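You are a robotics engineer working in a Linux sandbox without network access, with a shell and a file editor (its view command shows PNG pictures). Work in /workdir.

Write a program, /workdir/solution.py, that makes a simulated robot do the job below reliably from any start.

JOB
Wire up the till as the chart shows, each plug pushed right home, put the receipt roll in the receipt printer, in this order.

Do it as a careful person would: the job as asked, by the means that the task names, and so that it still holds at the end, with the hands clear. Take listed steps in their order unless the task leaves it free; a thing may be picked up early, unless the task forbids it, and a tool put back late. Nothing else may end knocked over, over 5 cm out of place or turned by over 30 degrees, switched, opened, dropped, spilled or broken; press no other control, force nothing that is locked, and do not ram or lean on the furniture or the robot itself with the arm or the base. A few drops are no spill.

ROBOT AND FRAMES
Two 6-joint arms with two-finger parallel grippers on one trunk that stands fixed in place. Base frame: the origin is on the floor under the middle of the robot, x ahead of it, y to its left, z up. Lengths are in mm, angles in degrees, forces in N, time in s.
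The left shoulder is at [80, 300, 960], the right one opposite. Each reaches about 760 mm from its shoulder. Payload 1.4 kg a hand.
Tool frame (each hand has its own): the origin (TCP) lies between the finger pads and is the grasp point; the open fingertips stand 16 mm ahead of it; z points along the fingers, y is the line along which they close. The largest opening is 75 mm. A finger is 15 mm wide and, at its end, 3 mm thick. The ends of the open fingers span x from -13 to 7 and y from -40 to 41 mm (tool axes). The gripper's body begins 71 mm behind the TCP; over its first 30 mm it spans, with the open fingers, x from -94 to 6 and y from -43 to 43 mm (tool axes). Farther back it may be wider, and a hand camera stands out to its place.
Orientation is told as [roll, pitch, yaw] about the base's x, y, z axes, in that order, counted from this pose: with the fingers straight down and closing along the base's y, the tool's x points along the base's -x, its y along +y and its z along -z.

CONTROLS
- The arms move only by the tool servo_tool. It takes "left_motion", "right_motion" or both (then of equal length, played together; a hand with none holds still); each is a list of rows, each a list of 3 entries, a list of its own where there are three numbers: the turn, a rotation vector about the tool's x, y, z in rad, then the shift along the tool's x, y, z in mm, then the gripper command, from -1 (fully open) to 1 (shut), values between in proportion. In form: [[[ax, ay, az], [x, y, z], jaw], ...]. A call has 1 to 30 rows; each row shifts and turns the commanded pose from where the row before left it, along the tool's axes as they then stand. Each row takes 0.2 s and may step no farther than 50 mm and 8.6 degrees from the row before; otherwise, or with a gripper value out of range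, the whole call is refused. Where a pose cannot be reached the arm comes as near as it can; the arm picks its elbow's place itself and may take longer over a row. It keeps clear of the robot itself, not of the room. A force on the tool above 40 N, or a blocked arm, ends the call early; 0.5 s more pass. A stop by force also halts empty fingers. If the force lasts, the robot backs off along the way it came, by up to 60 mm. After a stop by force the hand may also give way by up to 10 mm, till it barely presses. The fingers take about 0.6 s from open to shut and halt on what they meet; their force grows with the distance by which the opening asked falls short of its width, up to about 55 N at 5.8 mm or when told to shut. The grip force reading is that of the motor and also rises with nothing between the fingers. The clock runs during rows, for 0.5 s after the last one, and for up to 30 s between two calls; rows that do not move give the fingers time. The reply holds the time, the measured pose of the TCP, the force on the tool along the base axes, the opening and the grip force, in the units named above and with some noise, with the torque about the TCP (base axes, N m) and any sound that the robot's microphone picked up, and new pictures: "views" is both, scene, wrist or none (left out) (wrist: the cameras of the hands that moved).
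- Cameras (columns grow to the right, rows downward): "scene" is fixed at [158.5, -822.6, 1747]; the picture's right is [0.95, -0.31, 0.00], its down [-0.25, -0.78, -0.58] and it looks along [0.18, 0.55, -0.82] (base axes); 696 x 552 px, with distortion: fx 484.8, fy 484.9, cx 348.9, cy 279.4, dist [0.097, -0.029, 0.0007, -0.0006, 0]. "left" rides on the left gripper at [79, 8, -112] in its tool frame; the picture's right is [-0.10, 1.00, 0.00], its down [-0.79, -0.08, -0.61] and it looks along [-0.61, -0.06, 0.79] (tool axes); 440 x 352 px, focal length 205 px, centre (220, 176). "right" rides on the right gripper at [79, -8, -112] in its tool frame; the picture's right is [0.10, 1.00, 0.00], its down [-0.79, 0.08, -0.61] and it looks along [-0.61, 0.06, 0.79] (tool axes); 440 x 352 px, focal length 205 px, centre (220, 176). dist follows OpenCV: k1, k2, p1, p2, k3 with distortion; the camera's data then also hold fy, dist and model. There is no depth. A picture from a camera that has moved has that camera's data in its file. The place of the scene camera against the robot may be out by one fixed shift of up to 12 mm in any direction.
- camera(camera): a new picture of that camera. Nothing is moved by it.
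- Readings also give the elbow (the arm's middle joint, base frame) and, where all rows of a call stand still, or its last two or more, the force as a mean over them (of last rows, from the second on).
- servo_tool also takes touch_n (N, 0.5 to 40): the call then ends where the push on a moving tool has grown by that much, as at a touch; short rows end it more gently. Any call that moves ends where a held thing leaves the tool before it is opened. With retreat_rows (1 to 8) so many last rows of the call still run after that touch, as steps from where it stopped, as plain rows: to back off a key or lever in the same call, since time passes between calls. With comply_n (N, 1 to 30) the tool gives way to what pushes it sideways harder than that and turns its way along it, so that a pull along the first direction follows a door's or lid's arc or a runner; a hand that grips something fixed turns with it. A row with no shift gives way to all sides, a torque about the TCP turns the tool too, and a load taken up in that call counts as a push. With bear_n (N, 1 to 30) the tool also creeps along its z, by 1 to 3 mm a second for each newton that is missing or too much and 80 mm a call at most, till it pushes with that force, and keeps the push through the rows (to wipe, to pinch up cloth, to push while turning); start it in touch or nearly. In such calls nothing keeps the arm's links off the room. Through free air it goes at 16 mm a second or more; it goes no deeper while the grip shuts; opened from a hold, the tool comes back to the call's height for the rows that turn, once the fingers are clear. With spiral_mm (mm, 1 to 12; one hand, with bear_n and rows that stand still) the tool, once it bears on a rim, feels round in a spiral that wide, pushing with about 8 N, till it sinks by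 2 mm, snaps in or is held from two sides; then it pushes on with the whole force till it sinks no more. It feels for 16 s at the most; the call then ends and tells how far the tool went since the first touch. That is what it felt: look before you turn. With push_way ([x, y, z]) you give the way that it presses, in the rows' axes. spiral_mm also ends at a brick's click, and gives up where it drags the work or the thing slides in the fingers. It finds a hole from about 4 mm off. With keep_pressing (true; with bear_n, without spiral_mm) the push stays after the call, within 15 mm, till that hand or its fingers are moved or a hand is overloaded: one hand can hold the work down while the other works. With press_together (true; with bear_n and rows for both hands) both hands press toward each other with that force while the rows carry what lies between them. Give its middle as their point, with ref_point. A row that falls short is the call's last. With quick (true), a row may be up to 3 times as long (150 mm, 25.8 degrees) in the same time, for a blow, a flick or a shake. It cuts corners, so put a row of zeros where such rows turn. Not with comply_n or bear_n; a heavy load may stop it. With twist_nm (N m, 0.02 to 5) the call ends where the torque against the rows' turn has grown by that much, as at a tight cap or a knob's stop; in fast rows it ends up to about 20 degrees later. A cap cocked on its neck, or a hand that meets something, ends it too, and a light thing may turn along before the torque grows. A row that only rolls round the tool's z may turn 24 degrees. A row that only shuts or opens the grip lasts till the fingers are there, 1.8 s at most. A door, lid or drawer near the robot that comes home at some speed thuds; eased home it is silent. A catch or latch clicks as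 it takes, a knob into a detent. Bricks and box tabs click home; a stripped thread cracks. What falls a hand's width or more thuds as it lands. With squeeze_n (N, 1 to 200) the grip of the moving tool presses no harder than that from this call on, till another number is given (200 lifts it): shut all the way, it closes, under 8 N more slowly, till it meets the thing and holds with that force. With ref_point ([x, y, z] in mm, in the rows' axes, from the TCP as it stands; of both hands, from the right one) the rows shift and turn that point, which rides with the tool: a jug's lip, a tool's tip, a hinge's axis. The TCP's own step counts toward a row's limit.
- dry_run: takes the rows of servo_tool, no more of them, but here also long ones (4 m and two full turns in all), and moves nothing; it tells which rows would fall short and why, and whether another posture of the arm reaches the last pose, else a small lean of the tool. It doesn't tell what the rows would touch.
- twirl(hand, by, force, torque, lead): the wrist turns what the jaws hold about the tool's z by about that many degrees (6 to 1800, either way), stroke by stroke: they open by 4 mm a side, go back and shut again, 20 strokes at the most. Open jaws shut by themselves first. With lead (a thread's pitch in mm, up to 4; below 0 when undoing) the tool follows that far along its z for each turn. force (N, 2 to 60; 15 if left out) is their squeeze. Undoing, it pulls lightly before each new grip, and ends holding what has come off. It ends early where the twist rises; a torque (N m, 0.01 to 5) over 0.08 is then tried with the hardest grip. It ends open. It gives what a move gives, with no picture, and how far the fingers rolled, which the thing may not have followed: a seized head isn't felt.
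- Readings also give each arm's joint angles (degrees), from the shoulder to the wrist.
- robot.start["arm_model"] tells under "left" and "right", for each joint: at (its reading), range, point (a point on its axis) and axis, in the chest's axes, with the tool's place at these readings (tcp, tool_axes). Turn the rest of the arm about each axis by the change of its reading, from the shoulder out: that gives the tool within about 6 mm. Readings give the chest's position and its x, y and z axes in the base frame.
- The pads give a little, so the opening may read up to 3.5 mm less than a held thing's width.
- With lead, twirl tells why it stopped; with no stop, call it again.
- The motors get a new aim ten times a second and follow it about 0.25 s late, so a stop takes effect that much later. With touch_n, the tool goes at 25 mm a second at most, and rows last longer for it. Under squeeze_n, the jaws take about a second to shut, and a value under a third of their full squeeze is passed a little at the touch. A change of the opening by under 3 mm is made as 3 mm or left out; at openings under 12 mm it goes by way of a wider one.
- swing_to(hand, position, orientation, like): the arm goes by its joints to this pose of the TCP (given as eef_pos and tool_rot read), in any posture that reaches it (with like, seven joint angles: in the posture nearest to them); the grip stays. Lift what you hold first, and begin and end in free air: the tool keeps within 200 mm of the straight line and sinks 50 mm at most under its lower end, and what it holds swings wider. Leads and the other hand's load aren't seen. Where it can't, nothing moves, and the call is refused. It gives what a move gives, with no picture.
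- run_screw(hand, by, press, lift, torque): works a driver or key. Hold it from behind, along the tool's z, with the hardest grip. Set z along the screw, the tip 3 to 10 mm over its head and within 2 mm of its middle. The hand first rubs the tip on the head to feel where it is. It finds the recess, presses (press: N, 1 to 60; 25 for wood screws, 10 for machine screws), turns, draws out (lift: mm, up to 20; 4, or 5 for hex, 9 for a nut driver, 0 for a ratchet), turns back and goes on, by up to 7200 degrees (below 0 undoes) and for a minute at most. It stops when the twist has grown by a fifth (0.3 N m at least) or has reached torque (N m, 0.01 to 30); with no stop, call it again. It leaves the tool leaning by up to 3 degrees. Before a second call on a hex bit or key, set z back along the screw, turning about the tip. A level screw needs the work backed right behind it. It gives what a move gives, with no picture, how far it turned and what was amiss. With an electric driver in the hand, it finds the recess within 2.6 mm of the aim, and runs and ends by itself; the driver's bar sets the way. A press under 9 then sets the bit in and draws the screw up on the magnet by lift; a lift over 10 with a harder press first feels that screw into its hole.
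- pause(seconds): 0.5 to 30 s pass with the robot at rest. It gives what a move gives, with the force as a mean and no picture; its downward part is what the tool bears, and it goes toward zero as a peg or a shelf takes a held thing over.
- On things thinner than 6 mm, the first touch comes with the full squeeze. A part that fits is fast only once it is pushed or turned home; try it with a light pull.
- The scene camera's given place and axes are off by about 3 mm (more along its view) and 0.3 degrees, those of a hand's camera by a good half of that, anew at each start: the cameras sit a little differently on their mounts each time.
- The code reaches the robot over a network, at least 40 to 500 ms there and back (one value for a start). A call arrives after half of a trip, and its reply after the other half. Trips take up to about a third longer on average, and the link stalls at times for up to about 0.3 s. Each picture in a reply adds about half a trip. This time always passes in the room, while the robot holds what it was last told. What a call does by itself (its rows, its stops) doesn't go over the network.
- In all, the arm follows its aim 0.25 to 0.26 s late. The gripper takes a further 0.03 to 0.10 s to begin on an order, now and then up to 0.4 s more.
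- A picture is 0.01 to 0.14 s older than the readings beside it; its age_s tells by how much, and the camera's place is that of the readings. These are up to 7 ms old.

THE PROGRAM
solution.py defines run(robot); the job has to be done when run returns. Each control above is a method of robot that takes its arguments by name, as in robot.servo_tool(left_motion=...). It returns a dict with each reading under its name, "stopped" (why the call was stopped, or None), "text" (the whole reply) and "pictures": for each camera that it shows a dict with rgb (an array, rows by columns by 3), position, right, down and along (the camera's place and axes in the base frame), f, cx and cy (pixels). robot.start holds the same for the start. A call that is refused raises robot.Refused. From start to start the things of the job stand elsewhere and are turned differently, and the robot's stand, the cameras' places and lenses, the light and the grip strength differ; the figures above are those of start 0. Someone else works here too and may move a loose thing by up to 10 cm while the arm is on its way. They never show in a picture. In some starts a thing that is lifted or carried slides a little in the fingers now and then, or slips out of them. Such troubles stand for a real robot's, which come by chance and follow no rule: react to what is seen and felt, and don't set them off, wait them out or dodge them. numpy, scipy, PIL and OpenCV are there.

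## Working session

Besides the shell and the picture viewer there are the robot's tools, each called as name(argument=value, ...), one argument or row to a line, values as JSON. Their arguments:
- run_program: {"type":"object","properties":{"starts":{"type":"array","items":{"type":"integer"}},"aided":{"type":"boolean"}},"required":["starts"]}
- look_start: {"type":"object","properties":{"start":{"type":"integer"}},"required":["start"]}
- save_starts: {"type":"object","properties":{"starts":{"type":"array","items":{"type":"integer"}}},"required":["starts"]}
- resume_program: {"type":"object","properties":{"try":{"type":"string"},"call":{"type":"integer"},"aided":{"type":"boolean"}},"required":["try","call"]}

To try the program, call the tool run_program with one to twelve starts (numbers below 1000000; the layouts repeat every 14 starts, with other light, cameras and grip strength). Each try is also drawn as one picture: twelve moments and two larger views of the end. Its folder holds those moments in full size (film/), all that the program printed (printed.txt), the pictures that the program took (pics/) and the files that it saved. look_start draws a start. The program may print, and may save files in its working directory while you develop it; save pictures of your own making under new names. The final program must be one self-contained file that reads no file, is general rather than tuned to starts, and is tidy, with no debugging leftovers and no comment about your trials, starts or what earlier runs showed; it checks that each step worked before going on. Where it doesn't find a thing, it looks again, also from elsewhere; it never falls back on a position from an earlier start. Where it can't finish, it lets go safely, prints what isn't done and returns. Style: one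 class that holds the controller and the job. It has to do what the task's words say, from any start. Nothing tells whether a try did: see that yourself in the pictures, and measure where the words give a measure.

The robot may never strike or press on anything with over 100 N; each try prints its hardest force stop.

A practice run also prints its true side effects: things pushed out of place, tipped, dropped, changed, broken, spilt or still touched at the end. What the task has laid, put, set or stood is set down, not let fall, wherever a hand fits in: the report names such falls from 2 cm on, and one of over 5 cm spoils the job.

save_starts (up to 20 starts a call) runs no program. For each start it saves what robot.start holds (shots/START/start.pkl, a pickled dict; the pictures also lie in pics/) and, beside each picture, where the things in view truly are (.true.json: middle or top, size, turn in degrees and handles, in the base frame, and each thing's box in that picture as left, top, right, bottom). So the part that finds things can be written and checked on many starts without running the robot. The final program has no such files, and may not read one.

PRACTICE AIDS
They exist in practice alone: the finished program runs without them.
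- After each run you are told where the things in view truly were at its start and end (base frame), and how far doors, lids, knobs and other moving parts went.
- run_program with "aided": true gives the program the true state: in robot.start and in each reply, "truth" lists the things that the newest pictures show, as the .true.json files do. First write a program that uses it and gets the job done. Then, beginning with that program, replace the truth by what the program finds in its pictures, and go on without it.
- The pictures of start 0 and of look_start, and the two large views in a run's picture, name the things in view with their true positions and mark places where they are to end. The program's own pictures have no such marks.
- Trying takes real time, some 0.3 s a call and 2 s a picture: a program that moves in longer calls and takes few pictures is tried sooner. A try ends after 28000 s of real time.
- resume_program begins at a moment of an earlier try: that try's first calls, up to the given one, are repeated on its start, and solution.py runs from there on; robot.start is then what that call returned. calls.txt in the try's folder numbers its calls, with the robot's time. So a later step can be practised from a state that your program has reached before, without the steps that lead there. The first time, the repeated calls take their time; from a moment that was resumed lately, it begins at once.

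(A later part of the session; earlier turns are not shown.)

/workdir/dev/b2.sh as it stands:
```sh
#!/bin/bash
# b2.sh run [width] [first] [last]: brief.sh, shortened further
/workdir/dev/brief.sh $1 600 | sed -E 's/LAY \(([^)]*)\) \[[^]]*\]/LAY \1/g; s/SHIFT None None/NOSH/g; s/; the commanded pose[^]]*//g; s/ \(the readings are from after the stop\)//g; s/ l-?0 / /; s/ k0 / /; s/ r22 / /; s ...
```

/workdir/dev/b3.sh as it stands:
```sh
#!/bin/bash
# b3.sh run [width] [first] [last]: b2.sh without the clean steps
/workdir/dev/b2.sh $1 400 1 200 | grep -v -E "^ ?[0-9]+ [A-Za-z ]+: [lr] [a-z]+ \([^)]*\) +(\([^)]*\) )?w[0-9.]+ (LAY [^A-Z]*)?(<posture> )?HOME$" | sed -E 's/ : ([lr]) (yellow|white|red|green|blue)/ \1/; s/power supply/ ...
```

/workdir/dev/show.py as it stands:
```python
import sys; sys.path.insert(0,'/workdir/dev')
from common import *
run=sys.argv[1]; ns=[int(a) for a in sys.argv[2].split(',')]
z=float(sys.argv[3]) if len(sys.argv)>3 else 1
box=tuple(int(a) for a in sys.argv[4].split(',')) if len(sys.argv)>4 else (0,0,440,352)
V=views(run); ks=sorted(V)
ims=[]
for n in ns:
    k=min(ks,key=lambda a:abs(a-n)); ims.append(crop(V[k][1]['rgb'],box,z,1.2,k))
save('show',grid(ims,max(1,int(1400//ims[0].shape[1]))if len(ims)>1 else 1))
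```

run_program(
  starts=[345,359,373,387,302,304,305,306,307,308,309,311],
)

```text
start 345: the program ran to its end; ended at 2046 s after 706 calls; force stops 0; side effects: none; picture: runs/057_start345/film.png
truly, at the start (base frame, mm): white lead middle [303.0, 418.0, 744.0]; white plug middle [393.0, 269.0, 746.0], turned -146.0 degrees; white plug middle [222.0, 572.0, 746.0], turned 30.0 degrees; yellow lead middle [284.0, 453.0, 743.0]; yellow plug middle [433.0, 362.0, 747.0], turned -122.0 degrees; yellow plug middle [136.0, 546.0, 747.0], turned 55.0 degrees; red lead middle [571.0, 170.0, 743.0]; red plug middle [447.0, 295.0, 747.0], turned 45.0 degrees; red plug middle [694.0, 46.0, 747.0], turned -135.0 degrees; green lead middle [472.0, 138.0, 743.0]; green plug middle [339.0, 250.0, 745.0], turned 50.0 degrees; green plug middle [605.0, 27.0, 745.0], turned -130.0 degrees; blue lead middle [573.0, 72.0, 743.0]; blue plug middle [471.0, 214.0, 745.0], turned 34.0 degrees; blue plug middle [664.0, -74.0, 745.0], turned -146.0 degrees; receipt roll middle [159.0, 619.0, 769.0], turned 45.0 degrees
truly, at the end (base frame, mm): white lead middle [519.0, 162.0, 748.0]; white plug middle [392.0, 188.0, 747.0], turned 116.0 degrees; white plug middle [580.0, 179.0, 746.0], turned 59.0 degrees; yellow lead middle [319.0, 385.0, 796.0]; yellow plug middle [318.0, 502.0, 780.0], turned -46.0 degrees; yellow plug middle [446.0, 375.0, 843.0], turned -45.0 degrees; red lead middle [428.0, 262.0, 794.0]; red plug middle [481.0, 340.0, 843.0], turned -45.0 degrees; red plug middle [524.0, 297.0, 780.0], turned -45.0 degrees; green lead middle [459.0, 177.0, 783.0]; green plug middle [523.0, 40.0, 745.0], turned -127.0 degrees; green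 plug middle [515.0, 303.0, 843.0], turned -45.0 degrees; blue lead middle [513.0, 177.0, 798.0]; blue plug middle [624.0, 194.0, 780.0], turned -46.0 degrees; blue plug middle [550.0, 268.0, 843.0], turned -45.0 degrees; receipt roll middle [159.0, 619.0, 769.0], turned 45.0 degrees
Not done: the till POWER socket lacks its plug; the power supply socket lacks its plug; the card reader socket lacks its plug; the scanner socket lacks its plug; the roll is not in the printer.

start 359: the program ran to its end; ended at 1040 s after 386 calls; force stops 0; side effects: none; picture: runs/057_start359/film.png
truly, at the start (base frame, mm): white lead middle [303.0, 418.0, 744.0]; white plug middle [393.0, 269.0, 746.0], turned -146.0 degrees; white plug middle [222.0, 572.0, 746.0], turned 30.0 degrees; yellow lead middle [284.0, 453.0, 743.0]; yellow plug middle [433.0, 362.0, 747.0], turned -122.0 degrees; yellow plug middle [136.0, 546.0, 747.0], turned 55.0 degrees; red lead middle [571.0, 170.0, 743.0]; red plug middle [447.0, 295.0, 747.0], turned 45.0 degrees; red plug middle [694.0, 46.0, 747.0], turned -135.0 degrees; green lead middle [472.0, 138.0, 743.0]; green plug middle [339.0, 250.0, 745.0], turned 50.0 degrees; green plug middle [605.0, 27.0, 745.0], turned -130.0 degrees; blue lead middle [573.0, 72.0, 743.0]; blue plug middle [471.0, 214.0, 745.0], turned 34.0 degrees; blue plug middle [664.0, -74.0, 745.0], turned -146.0 degrees; receipt roll middle [159.0, 619.0, 769.0], turned 45.0 degrees
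truly, at the end (base frame, mm): white lead middle [281.0, 446.0, 788.0]; white plug middle [243.0, 575.0, 770.0], turned -45.0 degrees; white plug middle [409.0, 409.0, 842.0], turned -47.0 degrees; yellow lead middle [317.0, 384.0, 799.0]; yellow plug middle [446.0, 375.0, 843.0], turned -45.0 degrees; yellow plug middle [318.0, 502.0, 780.0], turned -45.0 degrees; red lead middle [435.0, 255.0, 789.0]; red plug middle [481.0, 340.0, 843.0], turned -45.0 degrees; red plug middle [524.0, 297.0, 780.0], turned -45.0 degrees; green lead middle [501.0, 194.0, 804.0]; green plug middle [625.0, 193.0, 780.0], turned -45.0 degrees; green plug middle [515.0, 303.0, 843.0], turned -45.0 degrees; blue lead middle [572.0, 149.0, 790.0]; blue plug middle [702.0, 116.0, 780.0], turned -45.0 degrees; blue plug middle [550.0, 268.0, 843.0], turned -45.0 degrees; receipt roll middle [368.0, 552.0, 804.0], turned 45.0 degrees
The till is wired up and the roll is in the printer.

start 373: the program ran to its end; ended at 1192 s after 398 calls; force stops 0; side effects: none; picture: runs/057_start373/film.png
truly, at the start (base frame, mm): white lead middle [303.0, 418.0, 744.0]; white plug middle [393.0, 269.0, 746.0], turned -146.0 degrees; white plug middle [222.0, 572.0, 746.0], turned 30.0 degrees; yellow lead middle [284.0, 453.0, 743.0]; yellow plug middle [433.0, 362.0, 747.0], turned -122.0 degrees; yellow plug middle [136.0, 546.0, 747.0], turned 55.0 degrees; red lead middle [571.0, 170.0, 743.0]; red plug middle [447.0, 295.0, 747.0], turned 45.0 degrees; red plug middle [694.0, 46.0, 747.0], turned -135.0 degrees; green lead middle [472.0, 138.0, 743.0]; green plug middle [339.0, 250.0, 745.0], turned 50.0 degrees; green plug middle [605.0, 27.0, 745.0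], turned -130.0 degrees; blue lead middle [573.0, 72.0, 743.0]; blue plug middle [471.0, 214.0, 745.0], turned 34.0 degrees; blue plug middle [664.0, -74.0, 745.0], turned -146.0 degrees; receipt roll middle [159.0, 619.0, 769.0], turned 45.0 degrees
truly, at the end (base frame, mm): white lead middle [282.0, 445.0, 790.0]; white plug middle [243.0, 575.0, 770.0], turned -44.0 degrees; white plug middle [409.0, 409.0, 843.0], turned -45.0 degrees; yellow lead middle [317.0, 385.0, 801.0]; yellow plug middle [446.0, 375.0, 843.0], turned -45.0 degrees; yellow plug middle [318.0, 502.0, 781.0], turned -45.0 degrees; red lead middle [428.0, 263.0, 793.0]; red plug middle [481.0, 340.0, 843.0], turned -45.0 degrees; red plug middle [523.0, 297.0, 780.0], turned -45.0 degrees; green lead middle [501.0, 193.0, 805.0]; green plug middle [625.0, 194.0, 780.0], turned -45.0 degrees; green plug middle [515.0, 303.0, 843.0], turned -45.0 degrees; blue lead middle [569.0, 148.0, 792.0]; blue plug middle [702.0, 116.0, 780.0], turned -47.0 degrees; blue plug middle [550.0, 268.0, 843.0], turned -45.0 degrees; receipt roll middle [368.0, 551.0, 804.0], turned 45.0 degrees
The till is wired up and the roll is in the printer.

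start 387: the program ran to its end; ended at 1460 s after 526 calls; force stops 1, the hardest at 40 N; side effects: none; picture: runs/057_start387/film.png
truly, at the start (base frame, mm): white lead middle [303.0, 418.0, 744.0]; white plug middle [393.0, 269.0, 746.0], turned -146.0 degrees; white plug middle [222.0, 572.0, 746.0], turned 30.0 degrees; yellow lead middle [284.0, 453.0, 743.0]; yellow plug middle [433.0, 362.0, 747.0], turned -122.0 degrees; yellow plug middle [136.0, 546.0, 747.0], turned 55.0 degrees; red lead middle [571.0, 170.0, 743.0]; red plug middle [447.0, 295.0, 747.0], turned 45.0 degrees; red plug middle [694.0, 46.0, 747.0], turned -135.0 degrees; green lead middle [472.0, 138.0, 743.0]; green plug middle [339.0, 250.0, 745.0], turned 50.0 degrees; green plug middle [605.0, 27.0, 745.0], turned -130.0 degrees; blue lead middle [573.0, 72.0, 743.0]; blue plug middle [471.0, 214.0, 745.0], turned 34.0 degrees; blue plug middle [664.0, -74.0, 745.0], turned -146.0 degrees; receipt roll middle [159.0, 619.0, 769.0], turned 45.0 degrees
truly, at the end (base frame, mm): white lead middle [282.0, 446.0, 790.0]; white plug middle [243.0, 575.0, 770.0], turned -45.0 degrees; white plug middle [409.0, 409.0, 843.0], turned -46.0 degrees; yellow lead middle [317.0, 385.0, 801.0]; yellow plug middle [446.0, 375.0, 843.0], turned -45.0 degrees; yellow plug middle [318.0, 503.0, 780.0], turned -45.0 degrees; red lead middle [429.0, 261.0, 787.0]; red plug middle [523.0, 297.0, 780.0], turned -45.0 degrees; red plug middle [481.0, 340.0, 843.0], turned -45.0 degrees; green lead middle [501.0, 193.0, 805.0]; green plug middle [624.0, 194.0, 780.0], turned -46.0 degrees; green plug middle [515.0, 303.0, 843.0], turned -45.0 degrees; blue lead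 middle [569.0, 148.0, 792.0]; blue plug middle [702.0, 116.0, 780.0], turned -47.0 degrees; blue plug middle [550.0, 268.0, 843.0], turned -45.0 degrees; receipt roll middle [370.0, 552.0, 804.0], turned -135.0 degrees
The till is wired up and the roll is in the printer.

start 302: the program ran to its end; ended at 1209 s after 458 calls; force stops 0; side effects: none; picture: runs/057_start302/film.png
truly, at the start (base frame, mm): white lead middle [306.0, 188.0, 743.0]; white plug middle [312.0, 15.0, 746.0], turned -178.0 degrees; white plug middle [301.0, 362.0, 746.0], turned 2.0 degrees; yellow lead middle [376.0, 136.0, 743.0]; yellow plug middle [365.0, -39.0, 747.0], turned 176.0 degrees; yellow plug middle [388.0, 311.0, 747.0], turned -4.0 degrees; red lead middle [458.0, -291.0, 743.0]; red plug middle [450.0, -116.0, 747.0], turned 3.0 degrees; red plug middle [467.0, -466.0, 747.0], turned -177.0 degrees; green lead middle [309.0, -271.0, 743.0]; green plug middle [299.0, -97.0, 745.0], turned 3.0 degrees; green plug middle [319.0, -444.0, 745.0], turned -177.0 degrees; blue lead middle [372.0, -287.0, 743.0]; blue plug middle [360.0, -114.0, 745.0], turned 4.0 degrees; blue plug middle [383.0, -460.0, 745.0], turned -176.0 degrees; receipt roll middle [450.0, 325.0, 769.0], turned 0.0 degrees
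truly, at the end (base frame, mm): white lead middle [413.0, 118.0, 795.0]; white plug middle [479.0, 0.0, 843.0], turned -90.0 degrees; white plug middle [479.0, 235.0, 770.0], turned -90.0 degrees; yellow lead middle [397.0, 44.0, 793.0]; yellow plug middle [481.0, -50.0, 843.0], turned -90.0 degrees; yellow plug middle [480.0, 130.0, 780.0], turned -90.0 degrees; red lead middle [387.0, -119.0, 793.0]; red plug middle [481.0, -100.0, 843.0], turned -90.0 degrees; red plug middle [480.0, -160.0, 780.0], turned -90.0 degrees; green lead middle [398.0, -216.0, 786.0]; green plug middle [478.0, -150.0, 843.0], turned -90.0 degrees; green plug middle [478.0, -305.0, 780.0], turned -90.0 degrees; blue lead middle [412.0, -299.0, 789.0]; blue plug middle [479.0, -200.0, 843.0], turned -90.0 degrees; blue plug middle [479.0, -415.0, 780.0], turned -90.0 degrees; receipt roll middle [551.0, 131.0, 804.0], turned 0.0 degrees
The till is wired up and the roll is in the printer.

start 304: the program ran to its end; ended at 1227 s after 408 calls; force stops 0; side effects: none; picture: runs/057_start304/film.png
truly, at the start (base frame, mm): white lead middle [354.0, 120.0, 743.0]; white plug middle [343.0, -53.0, 746.0], turned 177.0 degrees; white plug middle [364.0, 293.0, 746.0], turned -3.0 degrees; yellow lead middle [448.0, 162.0, 743.0]; yellow plug middle [486.0, -9.0, 747.0], turned -168.0 degrees; yellow plug middle [411.0, 333.0, 747.0], turned 12.0 degrees; red lead middle [515.0, -411.0, 743.0]; red plug middle [487.0, -238.0, 747.0], turned 9.0 degrees; red plug middle [544.0, -584.0, 747.0], turned -171.0 degrees; green lead middle [355.0, -384.0, 743.0]; green plug middle [369.0, -211.0, 745.0], turned -5.0 degrees; blue lead middle [448.0, -309.0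, 743.0]; blue plug middle [486.0, -140.0, 745.0], turned -12.0 degrees; blue plug middle [411.0, -478.0, 745.0], turned 168.0 degrees; receipt roll middle [500.0, 275.0, 769.0], turned 0.0 degrees; receipt printer top [600.0, 80.0, 780.0], turned -90.0 degrees
truly, at the end (base frame, mm): white lead middle [462.0, 68.0, 797.0]; white plug middle [529.0, -50.0, 843.0], turned -90.0 degrees; white plug middle [529.0, 185.0, 770.0], turned -90.0 degrees; yellow lead middle [448.0, -6.0, 792.0]; yellow plug middle [531.0, -100.0, 843.0], turned -90.0 degrees; yellow plug middle [531.0, 80.0, 780.0], turned -90.0 degrees; red lead middle [438.0, -174.0, 793.0]; red plug middle [531.0, -210.0, 780.0], turned -90.0 degrees; red plug middle [530.0, -150.0, 843.0], turned -90.0 degrees; green lead middle [447.0, -267.0, 788.0]; green plug middle [529.0, -200.0, 843.0], turned -90.0 degrees; green plug middle [528.0, -355.0, 780.0], turned -90.0 degrees; blue lead middle [465.0, -348.0, 788.0]; blue plug middle [529.0, -250.0, 843.0], turned -90.0 degrees; blue plug middle [528.0, -465.0, 780.0], turned -90.0 degrees; receipt roll middle [603.0, 81.0, 804.0], turned 0.0 degrees
The till is wired up and the roll is in the printer.

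start 305: the program ran to its end; ended at 1036 s after 350 calls; force stops 0; side effects: none; picture: runs/057_start305/film.png
truly, at the start (base frame, mm): white lead middle [312.0, 176.0, 743.0]; white plug middle [298.0, 2.0, 746.0], turned 175.0 degrees; white plug middle [326.0, 349.0, 746.0], turned -5.0 degrees; yellow lead middle [388.0, 175.0, 743.0]; yellow plug middle [407.0, 0.0, 747.0], turned -174.0 degrees; yellow plug middle [369.0, 349.0, 747.0], turned 6.0 degrees; red lead middle [438.0, -216.0, 743.0]; red plug middle [454.0, -41.0, 747.0], turned -5.0 degrees; red plug middle [422.0, -391.0, 747.0], turned 175.0 degrees; green lead middle [300.0, -246.0, 743.0]; green plug middle [307.0, -73.0, 745.0], turned -2.0 degrees; blue lead middle [485.0, -363.0, 743.0]; blue plug middle [451.0, -194.0, 745.0], turned 11.0 degrees; blue plug middle [516.0, -535.0, 745.0], turned -169.0 degrees; receipt roll middle [450.0, 375.0, 769.0], turned 0.0 degrees; receipt printer top [550.0, 180.0, 780.0], turned -90.0 degrees
truly, at the end (base frame, mm): white lead middle [413.0, 168.0, 796.0]; white plug middle [479.0, 50.0, 843.0], turned -90.0 degrees; white plug middle [479.0, 285.0, 770.0], turned -90.0 degrees; yellow lead middle [397.0, 96.0, 796.0]; yellow plug middle [481.0, 0.0, 843.0], turned -90.0 degrees; yellow plug middle [481.0, 180.0, 780.0], turned -90.0 degrees; red lead middle [388.0, -74.0, 790.0]; red plug middle [481.0, -50.0, 843.0], turned -90.0 degrees; red plug middle [481.0, -110.0, 780.0], turned -90.0 degrees; green lead middle [396.0, -168.0, 790.0]; green plug middle [479.0, -100.0, 843.0], turned -90.0 degrees; green plug middle [478.0, -255.0, 780.0], turned -90.0 degrees; blue lead middle [408.0, -254.0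, 800.0]; blue plug middle [479.0, -150.0, 843.0], turned -90.0 degrees; blue plug middle [479.0, -365.0, 780.0], turned -90.0 degrees; receipt roll middle [550.0, 179.0, 804.0], turned -1.0 degrees
The till is wired up and the roll is in the printer.

start 306: the program ran to its end; ended at 1012 s after 365 calls; force stops 0; side effects: none; picture: runs/057_start306/film.png
truly, at the start (base frame, mm): white lead middle [329.0, 200.0, 743.0]; white plug middle [340.0, 26.0, 746.0], turned -176.0 degrees; white plug middle [318.0, 373.0, 746.0], turned 4.0 degrees; yellow lead middle [440.0, 90.0, 743.0]; yellow plug middle [465.0, -84.0, 747.0], turned -172.0 degrees; yellow plug middle [416.0, 264.0, 747.0], turned 8.0 degrees; red lead middle [378.0, -210.0, 744.0]; red plug middle [402.0, -35.0, 747.0], turned -6.0 degrees; red plug middle [356.0, -385.0, 747.0], turned 176.0 degrees; green lead middle [432.0, -371.0, 744.0]; green plug middle [467.0, -200.0, 745.0], turned -2.0 degrees; green plug middle [375.0, -535.0, 745.0], turned 164.0 degrees; blue lead middle [406.0, -269.0, 743.0]; blue plug middle [365.0, -108.0, 745.0], turned 2.0 degrees; blue plug middle [448.0, -428.0, 745.0], turned -178.0 degrees; receipt roll middle [450.0, 375.0, 769.0], turned 0.0 degrees
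truly, at the end (base frame, mm): white lead middle [413.0, 168.0, 796.0]; white plug middle [479.0, 50.0, 843.0], turned -91.0 degrees; white plug middle [479.0, 285.0, 770.0], turned -90.0 degrees; yellow lead middle [397.0, 94.0, 792.0]; yellow plug middle [481.0, 0.0, 843.0], turned -90.0 degrees; yellow plug middle [481.0, 180.0, 780.0], turned -90.0 degrees; red lead middle [388.0, -70.0, 791.0]; red plug middle [480.0, -50.0, 843.0], turned -90.0 degrees; red plug middle [480.0, -110.0, 780.0], turned -90.0 degrees; green lead middle [397.0, -168.0, 787.0]; green plug middle [478.0, -100.0, 843.0], turned -90.0 degrees; green plug middle [479.0, -255.0, 780.0], turned -90.0 degrees; blue lead middle [414.0, -248.0, 789.0]; blue plug middle [479.0, -150.0, 843.0], turned -90.0 degrees; blue plug middle [479.0, -365.0, 780.0], turned -90.0 degrees; receipt roll middle [551.0, 178.0, 804.0], turned -1.0 degrees
The till is wired up and the roll is in the printer.

start 307: the program ran to its end; ended at 987 s after 351 calls; force stops 0; side effects: none; picture: runs/057_start307/film.png
truly, at the start (base frame, mm): white lead middle [317.0, 158.0, 743.0]; white plug middle [302.0, -15.0, 746.0], turned 175.0 degrees; white plug middle [332.0, 331.0, 746.0], turned -5.0 degrees; yellow lead middle [469.0, -22.0, 743.0]; yellow plug middle [468.0, -197.0, 747.0], turned 180.0 degrees; yellow plug middle [470.0, 154.0, 747.0], turned 0.0 degrees; red lead middle [463.0, -409.0, 743.0]; red plug middle [432.0, -237.0, 747.0], turned 10.0 degrees; red plug middle [494.0, -582.0, 747.0], turned -170.0 degrees; green lead middle [329.0, -297.0, 743.0]; green plug middle [313.0, -124.0, 745.0], turned 5.0 degrees; green plug middle [344.0, -469.0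, 745.0], turned -175.0 degrees; blue lead middle [368.0, -380.0, 743.0]; blue plug middle [368.0, -207.0, 745.0], turned 0.0 degrees; blue plug middle [368.0, -553.0, 745.0], turned 180.0 degrees; receipt roll middle [450.0, 275.0, 769.0], turned 0.0 degrees
truly, at the end (base frame, mm): white lead middle [413.0, 68.0, 795.0]; white plug middle [479.0, -50.0, 843.0], turned -90.0 degrees; white plug middle [479.0, 185.0, 770.0], turned -90.0 degrees; yellow lead middle [398.0, -8.0, 790.0]; yellow plug middle [480.0, -100.0, 843.0], turned -90.0 degrees; yellow plug middle [480.0, 80.0, 780.0], turned -90.0 degrees; red lead middle [389.0, -170.0, 794.0]; red plug middle [481.0, -210.0, 780.0], turned -90.0 degrees; red plug middle [481.0, -150.0, 843.0], turned -90.0 degrees; green lead middle [397.0, -268.0, 788.0]; green plug middle [479.0, -200.0, 843.0], turned -90.0 degrees; green plug middle [478.0, -355.0, 780.0], turned -90.0 degrees; blue lead middle [413.0, -348.0, 789.0]; blue plug middle [479.0, -250.0, 843.0], turned -90.0 degrees; blue plug middle [479.0, -465.0, 780.0], turned -90.0 degrees; receipt roll middle [552.0, 79.0, 804.0], turned 0.0 degrees
The till is wired up and the roll is in the printer.

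start 308: the program ran to its end; ended at 1255 s after 451 calls; force stops 0; side effects: none; picture: runs/057_start308/film.png
truly, at the start (base frame, mm): white lead middle [470.0, 142.0, 744.0]; white plug middle [459.0, -31.0, 746.0], turned 177.0 degrees; white plug middle [472.0, 316.0, 747.0], turned 1.0 degrees; yellow lead middle [490.0, 69.0, 745.0]; yellow plug middle [512.0, -102.0, 747.0], turned -178.0 degrees; yellow plug middle [442.0, 237.0, 748.0], turned 21.0 degrees; red lead middle [463.0, -346.0, 743.0]; red plug middle [449.0, -171.0, 747.0], turned 4.0 degrees; red plug middle [476.0, -521.0, 747.0], turned -176.0 degrees; green lead middle [369.0, -476.0, 743.0]; green plug middle [369.0, -302.0, 745.0], turned 0.0 degrees; green plug middle [369.0, -649.0, 745.0], turned 180.0 degrees; blue lead middle [521.0, -382.0, 743.0]; blue plug middle [521.0, -208.0, 745.0], turned 0.0 degrees; blue plug middle [521.0, -555.0, 745.0], turned 180.0 degrees; receipt roll middle [500.0, 225.0, 769.0], turned 0.0 degrees
truly, at the end (base frame, mm): white lead middle [464.0, 17.0, 792.0]; white plug middle [529.0, 135.0, 770.0], turned -89.0 degrees; white plug middle [529.0, -100.0, 842.0], turned -90.0 degrees; yellow lead middle [483.0, -67.0, 828.0]; yellow plug middle [530.0, 30.0, 780.0], turned -89.0 degrees; yellow plug middle [530.0, -150.0, 843.0], turned -90.0 degrees; red lead middle [437.0, -223.0, 791.0]; red plug middle [531.0, -200.0, 843.0], turned -90.0 degrees; red plug middle [530.0, -260.0, 779.0], turned -90.0 degrees; green lead middle [449.0, -314.0, 786.0]; green plug middle [528.0, -250.0, 843.0], turned -90.0 degrees; green plug middle [529.0, -405.0, 780.0], turned -90.0 degrees; blue lead middle [464.0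, -396.0, 787.0]; blue plug middle [529.0, -300.0, 843.0], turned -90.0 degrees; blue plug middle [528.0, -515.0, 780.0], turned -91.0 degrees; receipt roll middle [603.0, 31.0, 804.0], turned -1.0 degrees
The till is wired up and the roll is in the printer.

start 309: the program ran to its end; ended at 1199 s after 444 calls; force stops 0; side effects: none; picture: runs/057_start309/film.png
truly, at the start (base frame, mm): white lead middle [345.0, 136.0, 743.0]; white plug middle [312.0, -35.0, 746.0], turned 169.0 degrees; white plug middle [377.0, 306.0, 746.0], turned -11.0 degrees; yellow lead middle [419.0, 135.0, 744.0]; yellow plug middle [408.0, -43.0, 747.0], turned 173.0 degrees; yellow plug middle [450.0, 305.0, 747.0], turned -7.0 degrees; red lead middle [416.0, -395.0, 743.0]; red plug middle [417.0, -226.0, 747.0], turned -11.0 degrees; red plug middle [426.0, -567.0, 747.0], turned 177.0 degrees; green lead middle [305.0, -370.0, 743.0]; green plug middle [303.0, -197.0, 745.0], turned 1.0 degrees; green plug middle [307.0, -544.0, 745.0], turned -179.0 degrees; blue lead middle [450.0, -496.0, 745.0]; blue plug middle [438.0, -330.0, 746.0], turned -8.0 degrees; blue plug middle [454.0, -661.0, 745.0], turned 167.0 degrees; receipt roll middle [450.0, 225.0, 769.0], turned 0.0 degrees
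truly, at the end (base frame, mm): white lead middle [412.0, 19.0, 798.0]; white plug middle [478.0, -100.0, 843.0], turned -91.0 degrees; white plug middle [479.0, 135.0, 770.0], turned -90.0 degrees; yellow lead middle [398.0, -53.0, 793.0]; yellow plug middle [481.0, 30.0, 780.0], turned -90.0 degrees; yellow plug middle [481.0, -150.0, 843.0], turned -90.0 degrees; red lead middle [386.0, -235.0, 794.0]; red plug middle [481.0, -200.0, 843.0], turned -90.0 degrees; red plug middle [480.0, -260.0, 780.0], turned -90.0 degrees; green lead middle [398.0, -316.0, 787.0]; green plug middle [479.0, -250.0, 843.0], turned -90.0 degrees; green plug middle [479.0, -405.0, 780.0], turned -90.0 degrees; blue lead middle [413.0, -398.0, 788.0]; blue plug middle [479.0, -300.0, 843.0], turned -90.0 degrees; blue plug middle [478.0, -515.0, 780.0], turned -90.0 degrees; receipt roll middle [558.0, 31.0, 804.0], turned -1.0 degrees
The till is wired up and the roll is in the printer.

start 311: the program ran to its end; ended at 1080 s after 363 calls; force stops 0; side effects: none; picture: runs/057_start311/film.png
truly, at the start (base frame, mm): white lead middle [395.0, 59.0, 743.0]; white plug middle [404.0, -112.0, 746.0], turned 177.0 degrees; white plug middle [395.0, 229.0, 747.0], turned -9.0 degrees; yellow lead middle [382.0, 196.0, 743.0]; yellow plug middle [390.0, 20.0, 748.0], turned -179.0 degrees; yellow plug middle [357.0, 371.0, 747.0], turned 10.0 degrees; red lead middle [443.0, -370.0, 743.0]; red plug middle [447.0, -195.0, 747.0], turned -1.0 degrees; red plug middle [439.0, -546.0, 747.0], turned 179.0 degrees; green lead middle [310.0, -366.0, 743.0]; green plug middle [325.0, -194.0, 745.0], turned -5.0 degrees; blue lead middle [350.0, -282.0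, 743.0]; blue plug middle [320.0, -110.0, 745.0], turned 5.0 degrees; blue plug middle [350.0, -455.0, 745.0], turned -175.0 degrees; receipt roll middle [450.0, 325.0, 769.0], turned 0.0 degrees; receipt printer top [550.0, 130.0, 780.0], turned -90.0 degrees
truly, at the end (base frame, mm): white lead middle [413.0, 113.0, 803.0]; white plug middle [479.0, 235.0, 770.0], turned 90.0 degrees; white plug middle [479.0, 0.0, 843.0], turned 90.0 degrees; yellow lead middle [397.0, 44.0, 793.0]; yellow plug middle [481.0, -50.0, 843.0], turned -90.0 degrees; yellow plug middle [481.0, 130.0, 780.0], turned -90.0 degrees; red lead middle [388.0, -124.0, 790.0]; red plug middle [481.0, -100.0, 843.0], turned -90.0 degrees; red plug middle [480.0, -160.0, 780.0], turned -90.0 degrees; green lead middle [397.0, -217.0, 788.0]; green plug middle [478.0, -150.0, 843.0], turned -90.0 degrees; green plug middle [478.0, -305.0, 780.0], turned -90.0 degrees; blue lead middle [407.0, -302.0, 793.0]; blue plug middle [479.0, -200.0, 843.0], turned -90.0 degrees; blue plug middle [479.0, -415.0, 780.0], turned -90.0 degrees; receipt roll middle [552.0, 132.0, 804.0], turned 0.0 degrees
The till is wired up and the roll is in the printer.
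```

```bash
cd /workdir; dev/b3.sh 057_start345 200 1 70; grep -c . runs/057_start345/dbg.txt; grep -H "firm_up" runs/057*/dbg.txt | cut -c1-120
```

```text
 20 psu l (-162 -101/-104)  SB is not where it was
 24 psu l (-132 -91/-103)  SB has moved
 26 psu l (-128 -97/-102)P20 (t43 s-10) w12.0 LAY -110 -265/-70 M M SB did not go into the POWER socket
 112 psu l (-110 -276/-66) (t14 r12 s-15) w12.0 M M SB sits askew in SH(-70 -271/-76)
 166 psu l (-132 -241/-46) (t20 s0 u7.15) SB is not where it was
 170 psu l (-16 -0 103/0) (t43 s1) w12.2 <pop'> LAY -135 -251/-70 HOME SH(-70 -219/-80)
 200 psu l (-114 -219/-80) (t20 s0 u7.15) SB is not where it was SH(-70 -217/-80)
 204 psu l (-111 -217/-80) (t35 s0 u7.15) SB has moved
 206 psu l (-97 -220/-81) (t20 r12 s-13) w12.0 <blocked> M M M <blocked> M M M <pop, thud'> M SB did not go into the power supply socket OUT !! reseat OUT
 348 psu l (-19 -0 103/0)  SB is not where it was
 354 psu l (-90 -230/-83) (t27 r12 s-10) SB is not where it was
 358 psu l (-89 -227/-83) (t27 k12 s-10) SB missed
 378 psu l (-89 -237/-91) (t27 s-10) SB is not where it was
 382 psu l (-89 -237/-91) (t35 s-3) SB is not where it was
 386 POWER l (-89 -238/-90) (t35 r12 s-7) SB is not where it was
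 390 POWER l (-89 -237/-91) (t35 r12 s-7) SB is not where it was
 394 POWER l (-89 -237/-90) (t35 k12 r12 s-7) SB is not where it was
 398 POWER l (-88 -237/-90) (t35 r12 s-7) SB is not where it was
 402 POWER l (-89 -237/-91) (t35 k-12 r12 s-7) SB is not where it was
 406 POWER l (-89 -238/-90) (t35 k-12 s-7) SB is not where it was
 410 POWER l (-89 -237/-89) (t35 r12 s-7) SB is not where it was
 414 POWER l (-88 -238/-90) (t35 r12 s-7) SB is not where it was
 418 POWER l (-89 -236/-91) (t35 r12 s-7) SB is not where it was
 422 POWER l (-89 -236/-90) (t35 s-10) SB is not where it was
 426 POWER l (-89 -237/-90) (t35 r12 s-7) SB is not where it was
 430 POWER l (-89 -237/-91) (t35 k12 s-10) SB is not where it was
 440 POWER l (-89 -237/-90) (t35 r12 s-7) SB is not where it was
 444 POWER l (-89 -237/-91) (t35 r12 s-10) SB is not where it was SH(-83 -42/-74)
 448 printer l (-58 -42/-74) (t20 l10 s0) SB is not where it was 452 RAKE (-33 -48/-71)
 459 printer l (-79 -54/-89) (t14 k12 s-15) w15.1 LAY -162 -106/-70 HOME SH(-82 -60/-95)
 490 PRINTER l (-107 -120/-65) (t20 s0 u7.7) w14.6
 569 DRAWER l (-87 -375/-46)  w15.1 HOME SH(-119 -372/-28)
 593 scanner l (-169 -522/-88)P7 (t50 r14 s-45) w1.8
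 640 scanner l (-194 -383/-84) (t43 s-7) w15.9 HOME SB the plug in the cr socket cannot be gripped SB the plug in the card reader socket cannot be gripped SB the plug in the card reader socket cannot 
 664 CARDS l (-148 -415/-80) (t43 k12 s-3) w15.9 LAY -185 -373/-70 HOME out 3.00 0.55
 706 END 2046.10 real 1450 cpu 190 {'psu': 16, 'white': 1, 'POWER': 15, 'printer': 1, 'scanner': 15}
485
runs/057_start308/dbg.txt: 390 !! firm_up receipt printer 1.03
```

View /workdir/runs/057_start345/film.png

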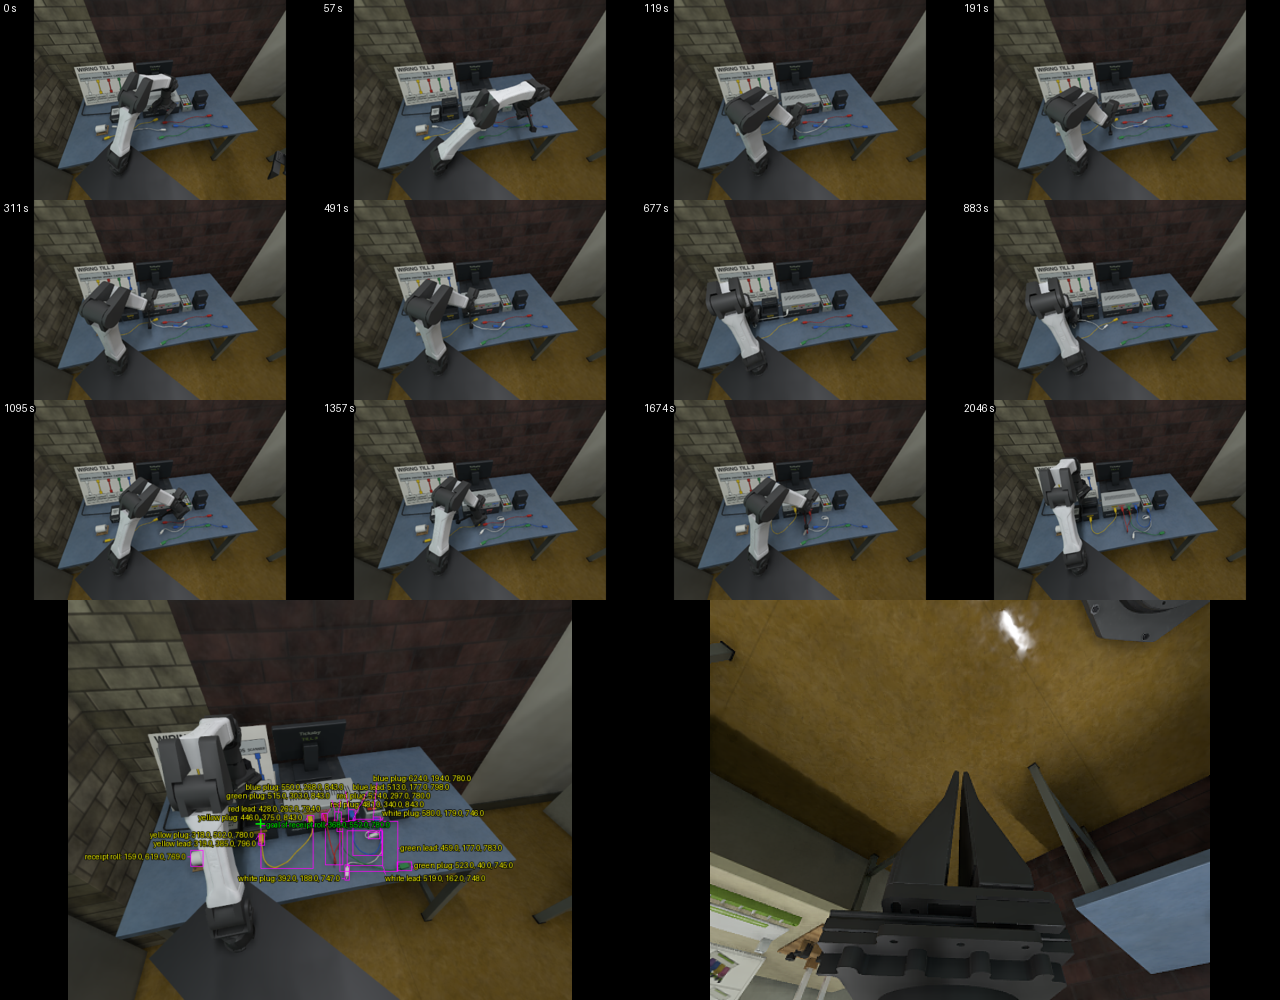

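```bash
cd /workdir && sed -n 1,60p runs/057_start345/dbg.txt | cut -c1-190; cd dev; OMP_NUM_THREADS=1 python show.py 057_start345 20,22,24,26,28,32,386,388,390
```

```text
   2   look l marks 5 [-123.0 -61.7 167.0 4.3 -28.7 -3.0] corr [7.1 2.3 -6.9]
   4   look l marks 3 [-97.7 -105.2 109.5 -0.4 -37.7 -24.9] corr [3.2 -3.7 -4.3]
   6   look l marks 6 [-90.2 -16.8 112.8 0.8 -39.4 25.1] corr [12.3 5.4 0.9]
   9   look r marks 7 [-187.6 -202.8 172.5 3.4 -39.5 -4.7] corr [5.2 -3.4 -3.5]
  11   look r marks 8 [-168.1 -301.9 180.4 -0.3 -45.4 14.8] corr [2.5 2.1 2.0]
  13   look r marks 8 [-231.0 -259.5 141.4 -0.0 -49.3 -9.7] corr [0.8 -0.6 0.9]
  16   look l marks 0 [-143.0 279.5 165.3 0.0 -0.4 0.0] corr [-0.1 -0.1 0.0]
  16   table y(-103 321 8 / 99)1.0 y(-24 -32 6 / -76)1.0 w(-57 205 6 / 60)0.9 w(-84 60 6 / -91)0.7 roll (-39 356 37 / -3)
  18   look l marks 4 [-145.8 -18.3 161.7 -0.1 0.1 -0.1] corr [2.5 1.0 -2.3]
  18   table r(-71 -111 6 / 89)1.0 g(-182 -60 5 / 94)1.0 b(-114 -183 5 / 79)1.0 y(-103 321 8 / 99)0.9 y(-24 -32 6 / -76)0.9 w(-129 -87 7 / -99)0.9 w(-32 249 6 / 74)0.8 roll (-39 356 37 / -3)
  20   look l marks 2 [-205.0 -278.4 161.8 0.6 -19.6 -0.7] corr [-1.5 0.2 -2.0]
  20   table b(-147 -188 5 / 78)R231.0 r(-108 -122 6 / 88)R231.0 r(-111 -448 6 / -86)1.0 w(-162 -101 6 / -104)0.9 g(-183 -402 3 / -80)P70.9 g(-182 -60 5 / 94)0.9 y(-75 -64 7 / -72)0.9 y(-103
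  20 WORK power supply : l white (-162 -101 6 / -104) (t43 l0 k0 r22 s-3 u0)
  22   look l marks 3 [-159.3 -77.7 81.3 -1.9 -42.1 -102.1] corr [-3.0 -4.7 -0.9]
  24   look l marks 3 [-174.2 -97.9 166.3 0.3 -0.4 0.0] corr [3.0 -0.1 3.0]
  24   table w(-132 -91 7 / -103)1.0 g(-183 -63 6 / 94)1.0 b(-115 -184 5 / 78)1.0 r(-108 -122 6 / 88)R230.9 r(-111 -448 6 / -86)0.9 g(-183 -402 3 / -80)P70.8 y(-75 -64 7 / -72)0.8 y(-103 321
  24 SETBACK power supply : a white plug is not where it was [3.1, 2.6]
  24 WORK power supply : l white (-132 -91 7 / -103) (t43 l0 k0 r22 s-3 u0)
  26   look l marks 4 [-129.7 -64.5 85.4 -0.6 -42.4 -101.8] corr [-3.3 -2.0 1.3]
  26 SETBACK power supply : a white plug has moved [35.1, 2.6]
  26 WORK power supply : l white (-128 -97 6 / -102)P20 (t43 l0 k0 r22 s-10 u0)
  28   look l marks 4 [-122.7 -64.8 83.5 -0.1 -42.7 -101.4] corr [-0.7 -0.4 0.7]
  31   look l marks 3 [-124.6 -85.6 38.3 0.5 -43.2 -102.7] corr [2.3 -0.8 3.1]
  34   picked w 12.00 prior [14.1 -0.0 -9.4 -0.0 11.0 0.0]
  34 LAY (-110 -265 6 / -70) [400, 0, -20, 0]
  40   look l marks 7 [-79.7 0.6 88.0 0.9 -57.5 -0.2] corr [1.5 0.8 -1.1] held 0.36 [14.7 -0.9 -10.5 0.0 11.0 -0.0]
  42   look l marks 7 [-51.8 -1.2 109.1 -0.8 -58.6 0.9] corr [-0.9 -0.8 -0.9] held 0.34 [14.3 -1.1 -10.4 0.1 11.1 -0.0]
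  44   look l marks 6 [-46.1 2.2 109.6 -0.3 -57.8 0.3] corr [-0.3 -0.4 -0.1] held 0.31 [14.2 -1.2 -10.4 0.1 11.1 -0.0]
  48   aligned [10.7 0.6 2.6]
  49   press 8 [13.1 -0.9 -1.8]
  50   press 15 [14.0 -0.7 -1.9]
  51   press 21 [14.5 -0.8 -1.6]
  52   press 25 [14.5 -0.7 -2.1]
  53   press 28 [14.4 -0.7 -2.1]
  53 MISSED till POWER
  54   press -2 [10.2 -1.9 -0.7]
  55   press -5 [-9.4 11.4 -19.8]
  58   look l marks 8 [-79.8 3.8 84.3 0.6 -57.7 -0.3] corr [1.4 1.4 0.7] held 0.43 [15.7 0.7 -3.7 0.1 14.8 -0.1]
  61   look l marks 6 [-51.1 -1.5 100.6 -0.4 -62.1 0.2] corr [-1.3 -0.7 0.4] held 0.47 [14.4 0.9 -8.2 0.1 13.6 0.0]
  63   look l marks 7 [-44.2 -2.2 109.1 -1.1 -61.0 1.3] corr [-0.1 -0.5 -0.1] held 0.34 [14.4 0.9 -8.2 0.1 13.7 0.0]
  68   aligned [10.5 -0.3 2.7]
  69   press 8 [13.0 0.7 -0.8]
  70   press 15 [13.6 1.0 -0.8]
  71   press 21 [13.9 0.9 -1.5]
  72   press 25 [14.0 0.9 -1.1]
  73   press 28 [14.1 0.9 -1.3]
  73 MISSED till POWER
  74   press -2 [10.5 0.1 0.5]
  75   press -5 [-5.8 11.5 -17.2]
  77 SETBACK power supply : a white plug did not go into the till POWER socket [12.0, 2.6]
  83   look l marks 5 [-124.9 -20.8 160.8 0.6 0.1 0.2] corr [1.8 0.1 -2.3]
  83   table w(-108 -10 7 / 14)1.0 r(-70 -112 7 / 89)0.9 r(-111 -448 6 / -86)0.8? g(-183 -402 3 / -80)P70.8? b(-113 -181 8 / -99)R770.7 g(-218 -69 5 / 109)0.7 y(-75 -64 7 / -72)0.7? y(-103 3
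  83 WORK power supply : l white (-108 -10 7 / 14) (t43 l0 k-12 r22 s-3 u0)
  85   look l marks 8 [-135.8 -10.5 78.4 -0.2 -41.3 1.6] corr [3.8 0.2 -2.9]
  88   look l marks 3 [-113.6 -12.3 37.8 -0.2 -43.2 2.7] corr [0.9 -0.2 2.2]
  92   picked w 12.00 prior [5.4 -0.0 -8.8 0.0 -2.8 -0.0]
  92 LAY (-110 -265 6 / -70) [421, 0, -40, 0]
  98   look l marks 6 [-71.1 -2.2 90.2 0.3 -44.0 0.0] corr [0.1 -1.3 -0.4] held 0.82 [5.0 0.9 -10.8 0.1 -1.7 0.3]
 101   look l marks 7 [-42.1 0.3 109.6 0.3 -44.9 -0.6] corr [-0.2 0.0 -0.4] held 0.77 [5.1 0.7 -10.9 0.1 -2.3 0.2]
 104   look l marks 7 [-35.8 0.7 112.5 0.2 -44.3 -0.5] corr [-0.0 -0.0 -1.0] held 0.72 [5.1 0.8 -11.0 0.1 -2.6 0.2]
```

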